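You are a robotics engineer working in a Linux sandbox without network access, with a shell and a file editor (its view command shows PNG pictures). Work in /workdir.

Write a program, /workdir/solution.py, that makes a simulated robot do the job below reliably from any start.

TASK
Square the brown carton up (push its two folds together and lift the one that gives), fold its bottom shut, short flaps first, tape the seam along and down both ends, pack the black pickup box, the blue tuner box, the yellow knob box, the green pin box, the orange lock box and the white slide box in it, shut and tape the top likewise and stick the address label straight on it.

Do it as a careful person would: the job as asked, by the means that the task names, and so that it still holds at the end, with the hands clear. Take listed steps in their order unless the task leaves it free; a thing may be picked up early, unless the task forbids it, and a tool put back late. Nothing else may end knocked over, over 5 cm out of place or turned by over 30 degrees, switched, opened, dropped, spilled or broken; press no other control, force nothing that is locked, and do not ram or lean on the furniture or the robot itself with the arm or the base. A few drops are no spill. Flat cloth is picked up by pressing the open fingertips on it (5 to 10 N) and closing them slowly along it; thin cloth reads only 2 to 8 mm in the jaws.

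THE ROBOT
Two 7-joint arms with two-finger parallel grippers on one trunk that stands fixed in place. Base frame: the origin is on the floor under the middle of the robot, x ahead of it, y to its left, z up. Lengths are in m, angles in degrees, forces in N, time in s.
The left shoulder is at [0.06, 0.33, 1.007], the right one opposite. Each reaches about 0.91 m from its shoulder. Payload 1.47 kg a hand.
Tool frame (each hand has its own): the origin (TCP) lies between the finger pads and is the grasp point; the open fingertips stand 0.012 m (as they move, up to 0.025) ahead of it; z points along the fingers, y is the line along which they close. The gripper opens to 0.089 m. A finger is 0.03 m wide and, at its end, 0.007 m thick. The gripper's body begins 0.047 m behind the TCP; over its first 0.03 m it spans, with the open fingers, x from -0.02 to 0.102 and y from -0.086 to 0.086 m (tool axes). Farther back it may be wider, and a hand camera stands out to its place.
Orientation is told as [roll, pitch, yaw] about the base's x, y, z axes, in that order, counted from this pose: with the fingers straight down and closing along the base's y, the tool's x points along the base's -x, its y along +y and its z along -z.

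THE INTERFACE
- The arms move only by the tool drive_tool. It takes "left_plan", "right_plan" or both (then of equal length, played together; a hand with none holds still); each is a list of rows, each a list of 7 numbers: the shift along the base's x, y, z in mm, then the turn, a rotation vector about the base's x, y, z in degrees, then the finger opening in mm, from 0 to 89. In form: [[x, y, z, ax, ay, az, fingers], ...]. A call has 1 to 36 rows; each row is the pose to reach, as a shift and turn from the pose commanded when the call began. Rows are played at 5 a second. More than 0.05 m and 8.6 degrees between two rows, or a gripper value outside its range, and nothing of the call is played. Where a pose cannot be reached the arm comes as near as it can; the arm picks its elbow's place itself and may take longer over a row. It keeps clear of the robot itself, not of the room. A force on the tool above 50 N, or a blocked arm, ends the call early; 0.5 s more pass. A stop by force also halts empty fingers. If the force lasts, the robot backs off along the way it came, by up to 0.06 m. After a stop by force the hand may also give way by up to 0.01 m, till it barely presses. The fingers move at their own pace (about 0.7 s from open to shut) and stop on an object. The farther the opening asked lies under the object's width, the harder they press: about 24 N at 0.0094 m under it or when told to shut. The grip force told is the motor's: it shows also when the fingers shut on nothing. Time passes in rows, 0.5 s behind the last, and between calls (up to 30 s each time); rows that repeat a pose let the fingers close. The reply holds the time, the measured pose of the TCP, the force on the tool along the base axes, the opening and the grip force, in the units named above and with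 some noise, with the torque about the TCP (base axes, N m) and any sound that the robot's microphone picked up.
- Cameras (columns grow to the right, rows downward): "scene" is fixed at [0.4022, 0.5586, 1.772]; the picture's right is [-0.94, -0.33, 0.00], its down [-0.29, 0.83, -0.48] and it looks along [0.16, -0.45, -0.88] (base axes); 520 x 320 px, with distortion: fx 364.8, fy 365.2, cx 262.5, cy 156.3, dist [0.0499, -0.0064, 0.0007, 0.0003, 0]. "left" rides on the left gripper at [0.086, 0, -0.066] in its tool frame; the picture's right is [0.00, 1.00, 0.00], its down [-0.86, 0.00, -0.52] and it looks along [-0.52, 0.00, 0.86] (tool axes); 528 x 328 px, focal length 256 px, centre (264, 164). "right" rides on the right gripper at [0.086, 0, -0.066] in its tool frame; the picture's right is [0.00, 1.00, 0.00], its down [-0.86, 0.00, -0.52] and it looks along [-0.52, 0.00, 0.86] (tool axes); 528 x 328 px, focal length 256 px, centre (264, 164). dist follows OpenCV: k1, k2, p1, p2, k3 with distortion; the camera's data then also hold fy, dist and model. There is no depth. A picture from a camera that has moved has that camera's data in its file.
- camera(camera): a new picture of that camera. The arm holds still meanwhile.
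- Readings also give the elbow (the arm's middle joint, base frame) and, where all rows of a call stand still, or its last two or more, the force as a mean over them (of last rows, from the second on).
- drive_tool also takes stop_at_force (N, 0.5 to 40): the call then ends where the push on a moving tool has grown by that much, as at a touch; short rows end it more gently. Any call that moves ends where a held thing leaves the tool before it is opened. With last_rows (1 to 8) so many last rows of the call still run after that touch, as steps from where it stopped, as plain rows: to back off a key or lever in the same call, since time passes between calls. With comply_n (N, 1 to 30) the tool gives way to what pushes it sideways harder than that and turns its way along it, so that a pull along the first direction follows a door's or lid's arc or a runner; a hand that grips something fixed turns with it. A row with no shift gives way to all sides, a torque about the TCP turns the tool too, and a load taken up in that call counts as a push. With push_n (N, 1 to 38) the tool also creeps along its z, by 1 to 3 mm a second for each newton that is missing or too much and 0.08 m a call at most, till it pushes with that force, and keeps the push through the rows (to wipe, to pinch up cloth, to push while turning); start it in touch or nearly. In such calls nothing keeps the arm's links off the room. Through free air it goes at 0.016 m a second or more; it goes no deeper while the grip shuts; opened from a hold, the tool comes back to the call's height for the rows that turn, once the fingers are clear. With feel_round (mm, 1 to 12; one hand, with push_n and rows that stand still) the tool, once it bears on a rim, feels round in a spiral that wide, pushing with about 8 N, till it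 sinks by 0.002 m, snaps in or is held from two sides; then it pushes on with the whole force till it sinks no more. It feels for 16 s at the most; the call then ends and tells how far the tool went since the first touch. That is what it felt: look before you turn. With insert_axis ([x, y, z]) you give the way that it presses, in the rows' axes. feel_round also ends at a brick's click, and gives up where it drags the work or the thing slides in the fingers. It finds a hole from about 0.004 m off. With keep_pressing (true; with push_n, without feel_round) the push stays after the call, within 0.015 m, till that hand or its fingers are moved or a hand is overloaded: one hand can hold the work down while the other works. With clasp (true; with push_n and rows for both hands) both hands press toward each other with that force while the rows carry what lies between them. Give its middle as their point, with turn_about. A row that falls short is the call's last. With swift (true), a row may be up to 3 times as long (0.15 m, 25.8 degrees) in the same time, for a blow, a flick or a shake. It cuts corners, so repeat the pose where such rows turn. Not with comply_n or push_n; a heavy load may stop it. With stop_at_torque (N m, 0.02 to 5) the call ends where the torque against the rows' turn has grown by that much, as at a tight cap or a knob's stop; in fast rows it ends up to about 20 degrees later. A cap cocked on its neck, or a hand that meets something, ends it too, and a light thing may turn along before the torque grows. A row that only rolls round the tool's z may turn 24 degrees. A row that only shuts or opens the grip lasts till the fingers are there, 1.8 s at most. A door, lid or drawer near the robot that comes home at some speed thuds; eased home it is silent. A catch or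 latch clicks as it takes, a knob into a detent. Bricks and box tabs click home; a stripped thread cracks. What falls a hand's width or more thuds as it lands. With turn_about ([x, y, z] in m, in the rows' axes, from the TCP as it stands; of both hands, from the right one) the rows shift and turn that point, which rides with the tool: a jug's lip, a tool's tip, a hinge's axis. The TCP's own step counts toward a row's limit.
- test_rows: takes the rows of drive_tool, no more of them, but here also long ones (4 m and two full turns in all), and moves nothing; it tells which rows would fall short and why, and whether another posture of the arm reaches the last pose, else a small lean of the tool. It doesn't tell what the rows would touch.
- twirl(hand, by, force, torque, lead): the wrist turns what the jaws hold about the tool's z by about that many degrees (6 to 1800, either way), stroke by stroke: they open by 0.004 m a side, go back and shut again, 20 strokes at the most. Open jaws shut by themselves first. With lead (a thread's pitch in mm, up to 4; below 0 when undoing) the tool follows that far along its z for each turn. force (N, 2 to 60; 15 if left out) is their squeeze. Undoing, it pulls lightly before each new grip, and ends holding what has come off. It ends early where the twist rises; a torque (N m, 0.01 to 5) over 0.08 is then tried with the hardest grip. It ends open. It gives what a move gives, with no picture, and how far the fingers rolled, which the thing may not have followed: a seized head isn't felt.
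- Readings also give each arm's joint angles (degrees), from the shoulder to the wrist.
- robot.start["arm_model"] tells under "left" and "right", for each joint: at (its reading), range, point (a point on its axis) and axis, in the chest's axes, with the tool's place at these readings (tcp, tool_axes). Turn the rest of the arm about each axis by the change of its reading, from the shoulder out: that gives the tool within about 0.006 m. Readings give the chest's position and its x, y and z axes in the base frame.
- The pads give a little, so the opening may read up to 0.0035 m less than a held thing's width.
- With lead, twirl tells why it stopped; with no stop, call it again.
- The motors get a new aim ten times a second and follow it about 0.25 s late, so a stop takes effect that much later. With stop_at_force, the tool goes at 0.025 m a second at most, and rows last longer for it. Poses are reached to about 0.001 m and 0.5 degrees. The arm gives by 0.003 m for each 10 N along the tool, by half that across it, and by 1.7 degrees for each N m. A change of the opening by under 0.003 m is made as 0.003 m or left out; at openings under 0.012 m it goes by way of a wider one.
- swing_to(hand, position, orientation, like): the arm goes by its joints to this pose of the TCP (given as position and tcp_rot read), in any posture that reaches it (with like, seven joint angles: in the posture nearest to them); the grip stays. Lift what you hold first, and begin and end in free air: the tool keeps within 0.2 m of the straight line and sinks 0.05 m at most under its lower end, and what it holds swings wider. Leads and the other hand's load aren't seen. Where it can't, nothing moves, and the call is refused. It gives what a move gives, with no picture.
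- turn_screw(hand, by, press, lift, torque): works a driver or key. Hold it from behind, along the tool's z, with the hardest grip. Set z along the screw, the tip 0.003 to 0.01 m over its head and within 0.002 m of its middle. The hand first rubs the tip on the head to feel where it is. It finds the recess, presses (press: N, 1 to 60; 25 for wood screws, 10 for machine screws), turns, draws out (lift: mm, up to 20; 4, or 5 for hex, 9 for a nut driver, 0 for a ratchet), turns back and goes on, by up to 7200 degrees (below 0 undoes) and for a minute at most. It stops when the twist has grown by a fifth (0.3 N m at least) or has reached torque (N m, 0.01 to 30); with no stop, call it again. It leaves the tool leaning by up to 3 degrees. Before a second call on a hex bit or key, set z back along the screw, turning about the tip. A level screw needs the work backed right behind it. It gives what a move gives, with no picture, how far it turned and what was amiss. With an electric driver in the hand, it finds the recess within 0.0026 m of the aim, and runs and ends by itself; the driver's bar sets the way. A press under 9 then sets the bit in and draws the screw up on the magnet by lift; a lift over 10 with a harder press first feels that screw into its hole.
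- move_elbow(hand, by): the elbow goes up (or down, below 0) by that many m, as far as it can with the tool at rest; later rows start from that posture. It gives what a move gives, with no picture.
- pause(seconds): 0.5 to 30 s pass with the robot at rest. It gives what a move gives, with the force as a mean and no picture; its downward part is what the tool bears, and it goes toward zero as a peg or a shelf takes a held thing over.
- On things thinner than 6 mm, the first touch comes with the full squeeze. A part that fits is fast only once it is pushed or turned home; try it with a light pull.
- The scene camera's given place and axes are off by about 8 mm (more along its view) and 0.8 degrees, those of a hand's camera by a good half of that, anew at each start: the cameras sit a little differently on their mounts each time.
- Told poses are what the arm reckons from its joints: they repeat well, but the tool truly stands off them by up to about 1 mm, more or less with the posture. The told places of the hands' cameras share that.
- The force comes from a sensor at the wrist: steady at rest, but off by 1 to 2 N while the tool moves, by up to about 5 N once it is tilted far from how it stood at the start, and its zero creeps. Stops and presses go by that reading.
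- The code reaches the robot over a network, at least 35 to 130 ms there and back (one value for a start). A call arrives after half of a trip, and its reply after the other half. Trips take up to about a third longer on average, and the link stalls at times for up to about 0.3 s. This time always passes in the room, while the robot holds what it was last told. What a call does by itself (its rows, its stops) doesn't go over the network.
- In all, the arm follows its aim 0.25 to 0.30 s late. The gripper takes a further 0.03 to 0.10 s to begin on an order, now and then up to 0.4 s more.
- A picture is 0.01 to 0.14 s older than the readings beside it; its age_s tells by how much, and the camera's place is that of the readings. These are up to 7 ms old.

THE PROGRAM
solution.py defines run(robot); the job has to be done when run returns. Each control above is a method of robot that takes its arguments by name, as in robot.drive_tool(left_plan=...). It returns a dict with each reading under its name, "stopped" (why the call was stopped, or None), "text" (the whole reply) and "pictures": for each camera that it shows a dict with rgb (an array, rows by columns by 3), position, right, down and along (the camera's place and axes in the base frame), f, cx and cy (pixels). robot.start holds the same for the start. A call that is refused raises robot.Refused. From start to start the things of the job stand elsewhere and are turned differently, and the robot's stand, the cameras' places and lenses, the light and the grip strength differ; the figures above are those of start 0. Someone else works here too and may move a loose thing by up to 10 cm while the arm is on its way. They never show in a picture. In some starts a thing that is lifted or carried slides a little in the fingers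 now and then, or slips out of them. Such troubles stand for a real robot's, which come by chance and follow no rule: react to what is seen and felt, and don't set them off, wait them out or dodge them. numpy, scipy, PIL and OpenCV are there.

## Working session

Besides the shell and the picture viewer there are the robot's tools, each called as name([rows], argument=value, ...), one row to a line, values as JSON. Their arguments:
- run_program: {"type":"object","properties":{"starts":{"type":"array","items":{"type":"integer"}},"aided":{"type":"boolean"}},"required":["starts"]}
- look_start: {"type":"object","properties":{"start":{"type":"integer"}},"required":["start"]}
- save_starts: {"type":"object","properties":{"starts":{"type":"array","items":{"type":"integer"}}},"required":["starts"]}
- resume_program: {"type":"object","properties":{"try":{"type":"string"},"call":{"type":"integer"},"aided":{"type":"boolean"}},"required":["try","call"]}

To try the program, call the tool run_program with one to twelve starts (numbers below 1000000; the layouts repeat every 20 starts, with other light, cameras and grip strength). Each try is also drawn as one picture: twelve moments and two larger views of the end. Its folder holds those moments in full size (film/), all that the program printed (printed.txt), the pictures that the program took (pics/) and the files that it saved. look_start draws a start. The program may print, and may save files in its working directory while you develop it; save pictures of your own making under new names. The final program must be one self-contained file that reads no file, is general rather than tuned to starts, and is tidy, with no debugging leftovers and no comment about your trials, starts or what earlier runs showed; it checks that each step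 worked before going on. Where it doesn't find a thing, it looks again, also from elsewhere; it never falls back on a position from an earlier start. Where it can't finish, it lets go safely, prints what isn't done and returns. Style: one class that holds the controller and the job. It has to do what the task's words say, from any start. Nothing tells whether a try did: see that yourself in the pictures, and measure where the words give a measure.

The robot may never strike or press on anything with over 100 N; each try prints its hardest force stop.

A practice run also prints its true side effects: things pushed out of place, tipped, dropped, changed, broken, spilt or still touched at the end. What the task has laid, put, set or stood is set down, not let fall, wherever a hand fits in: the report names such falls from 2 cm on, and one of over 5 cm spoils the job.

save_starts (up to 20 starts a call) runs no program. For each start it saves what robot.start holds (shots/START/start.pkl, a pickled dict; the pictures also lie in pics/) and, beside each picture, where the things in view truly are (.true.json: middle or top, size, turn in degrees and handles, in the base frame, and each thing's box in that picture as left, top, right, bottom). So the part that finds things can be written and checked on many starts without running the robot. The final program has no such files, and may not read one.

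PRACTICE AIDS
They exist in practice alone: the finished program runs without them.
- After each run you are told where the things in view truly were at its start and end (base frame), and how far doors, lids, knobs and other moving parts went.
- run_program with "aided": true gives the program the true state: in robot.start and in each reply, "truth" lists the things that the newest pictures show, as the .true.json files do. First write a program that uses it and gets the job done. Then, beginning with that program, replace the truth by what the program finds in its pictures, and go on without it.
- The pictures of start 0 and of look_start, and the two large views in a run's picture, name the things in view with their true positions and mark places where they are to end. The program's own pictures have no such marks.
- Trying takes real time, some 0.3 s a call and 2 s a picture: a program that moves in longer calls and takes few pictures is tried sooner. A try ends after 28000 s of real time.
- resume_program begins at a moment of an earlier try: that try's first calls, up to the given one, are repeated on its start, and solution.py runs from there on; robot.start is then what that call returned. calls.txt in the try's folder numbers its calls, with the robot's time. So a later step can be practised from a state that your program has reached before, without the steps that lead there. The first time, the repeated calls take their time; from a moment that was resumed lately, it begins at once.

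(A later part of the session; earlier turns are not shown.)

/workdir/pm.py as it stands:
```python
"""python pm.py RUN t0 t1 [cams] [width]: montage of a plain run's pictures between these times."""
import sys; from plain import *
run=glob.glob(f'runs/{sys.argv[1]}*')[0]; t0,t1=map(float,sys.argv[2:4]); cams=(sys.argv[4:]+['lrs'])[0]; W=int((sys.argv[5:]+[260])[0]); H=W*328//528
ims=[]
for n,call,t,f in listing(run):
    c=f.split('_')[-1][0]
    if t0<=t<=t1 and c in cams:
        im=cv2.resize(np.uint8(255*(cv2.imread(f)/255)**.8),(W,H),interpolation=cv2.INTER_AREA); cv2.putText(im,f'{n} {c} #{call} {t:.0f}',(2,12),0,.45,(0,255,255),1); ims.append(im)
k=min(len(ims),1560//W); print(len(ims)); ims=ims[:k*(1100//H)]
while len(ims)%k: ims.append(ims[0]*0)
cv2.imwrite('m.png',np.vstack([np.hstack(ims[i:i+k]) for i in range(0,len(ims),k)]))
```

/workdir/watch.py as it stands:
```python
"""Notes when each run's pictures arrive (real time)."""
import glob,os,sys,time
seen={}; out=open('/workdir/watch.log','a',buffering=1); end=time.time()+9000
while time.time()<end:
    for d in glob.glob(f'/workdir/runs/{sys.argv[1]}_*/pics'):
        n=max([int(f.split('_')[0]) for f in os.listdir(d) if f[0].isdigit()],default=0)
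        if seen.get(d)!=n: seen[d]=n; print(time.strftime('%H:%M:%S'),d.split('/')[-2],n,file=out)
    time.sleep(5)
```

View /workdir/m.png

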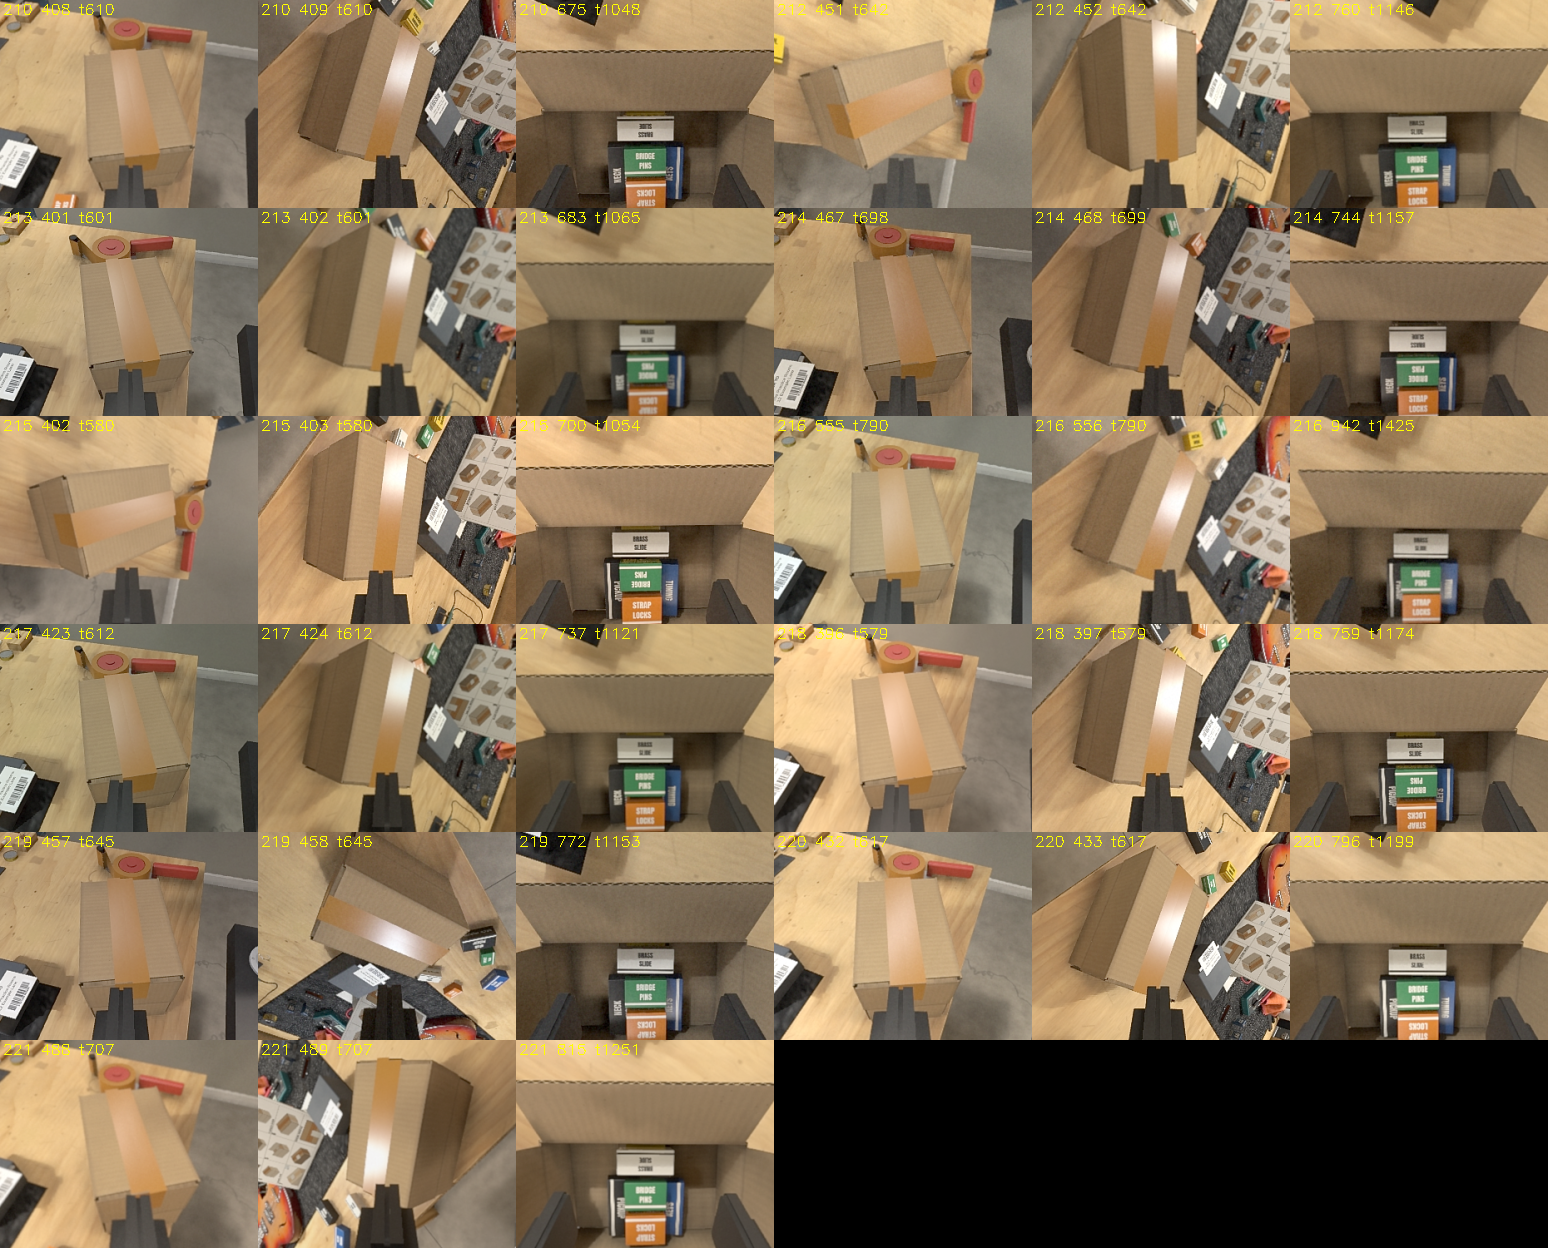

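```bash
cd /workdir && cmp solution.py runs/105_start210/solution.py && echo same; grep -nE "open\(|pickle|truth|\.json|import |debug|TODO" solution.py; grep -c "^class " solution.py; pkill -f watch.py; python pm.py 105_start216 380 1120 r 195; cp m.png m216.png; python pm.py 105_start217 380 640 r 195; cp m.png m217.png; python pm.py 105_start218 1280 1600 r 195; cp m.png m218.png; python - <<'E'
import cv2,numpy as np
cv2.imwrite('m.png',np.vstack([cv2.imread('m217.png'),cv2.imread('m218.png')]))
E
```

```text
same
7:import functools
8:import itertools
9:import math
10:import re
12:import cv2
13:import numpy as np
14:from scipy.optimize import least_squares
15:from scipy.spatial.transform import Rotation
1331:            self.set_carton(self.half_open())
1357:    def half_open(self):
1377:        self.turning = [self.state, self.half_open()]
1381:        self.set_carton(self.half_open())
1
45
19
24
```

View /workdir/m216.png

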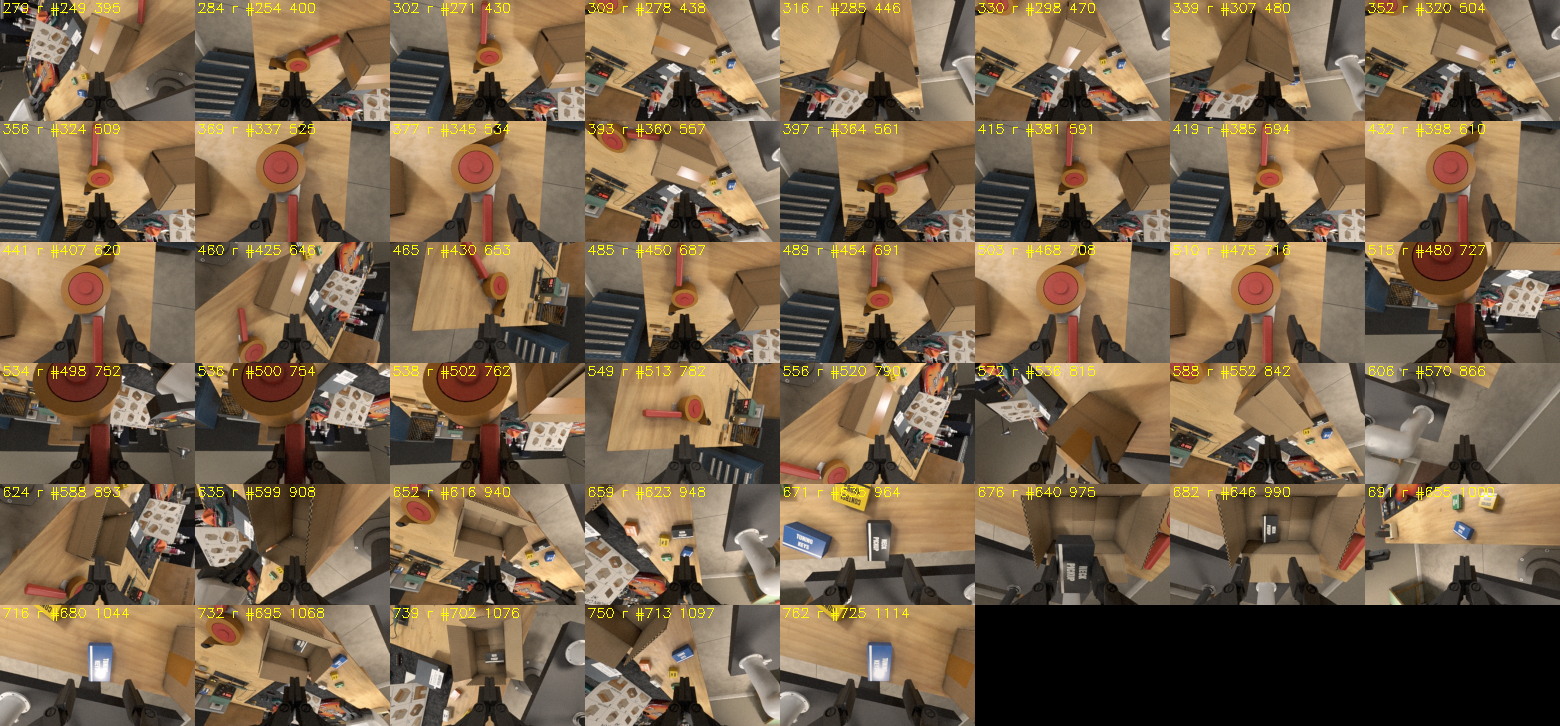

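View /workdir/m.png

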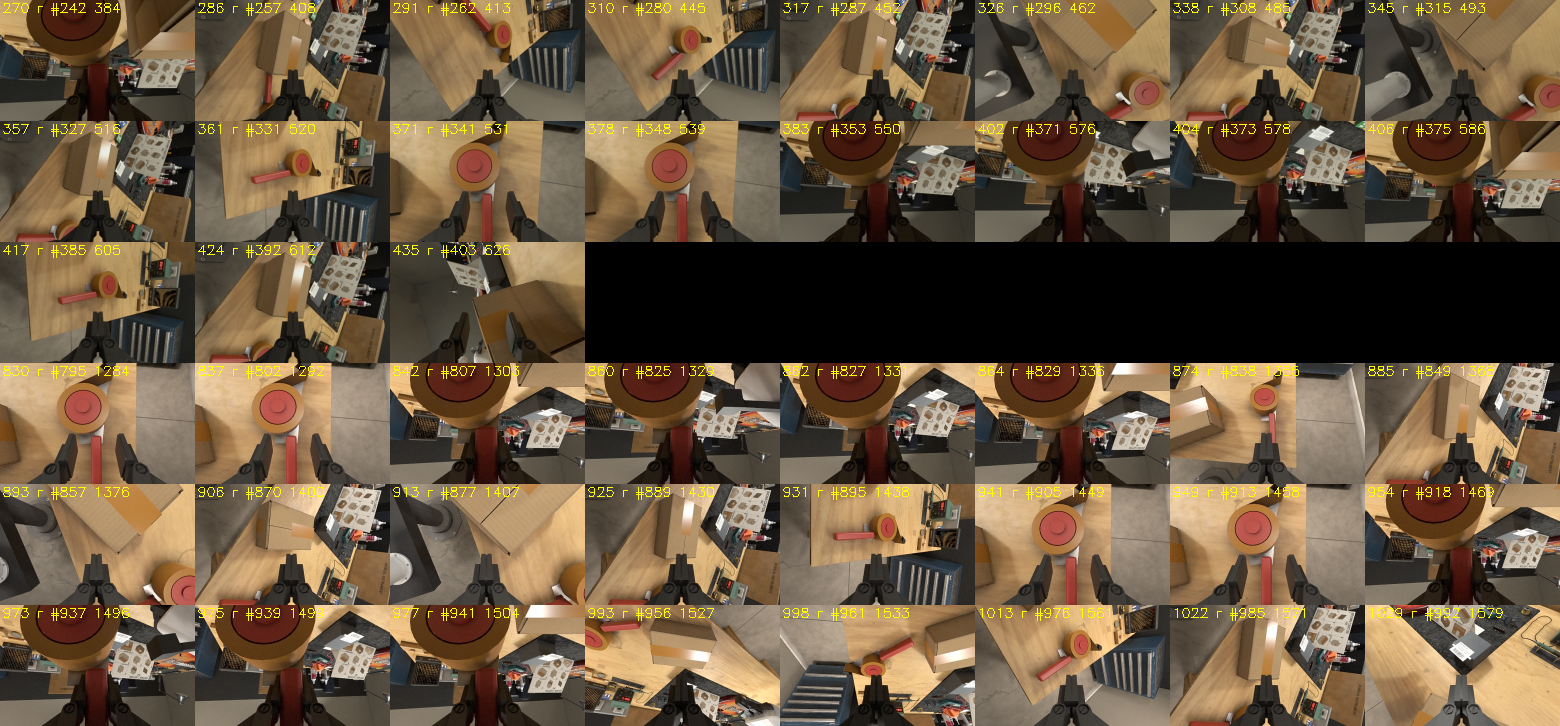

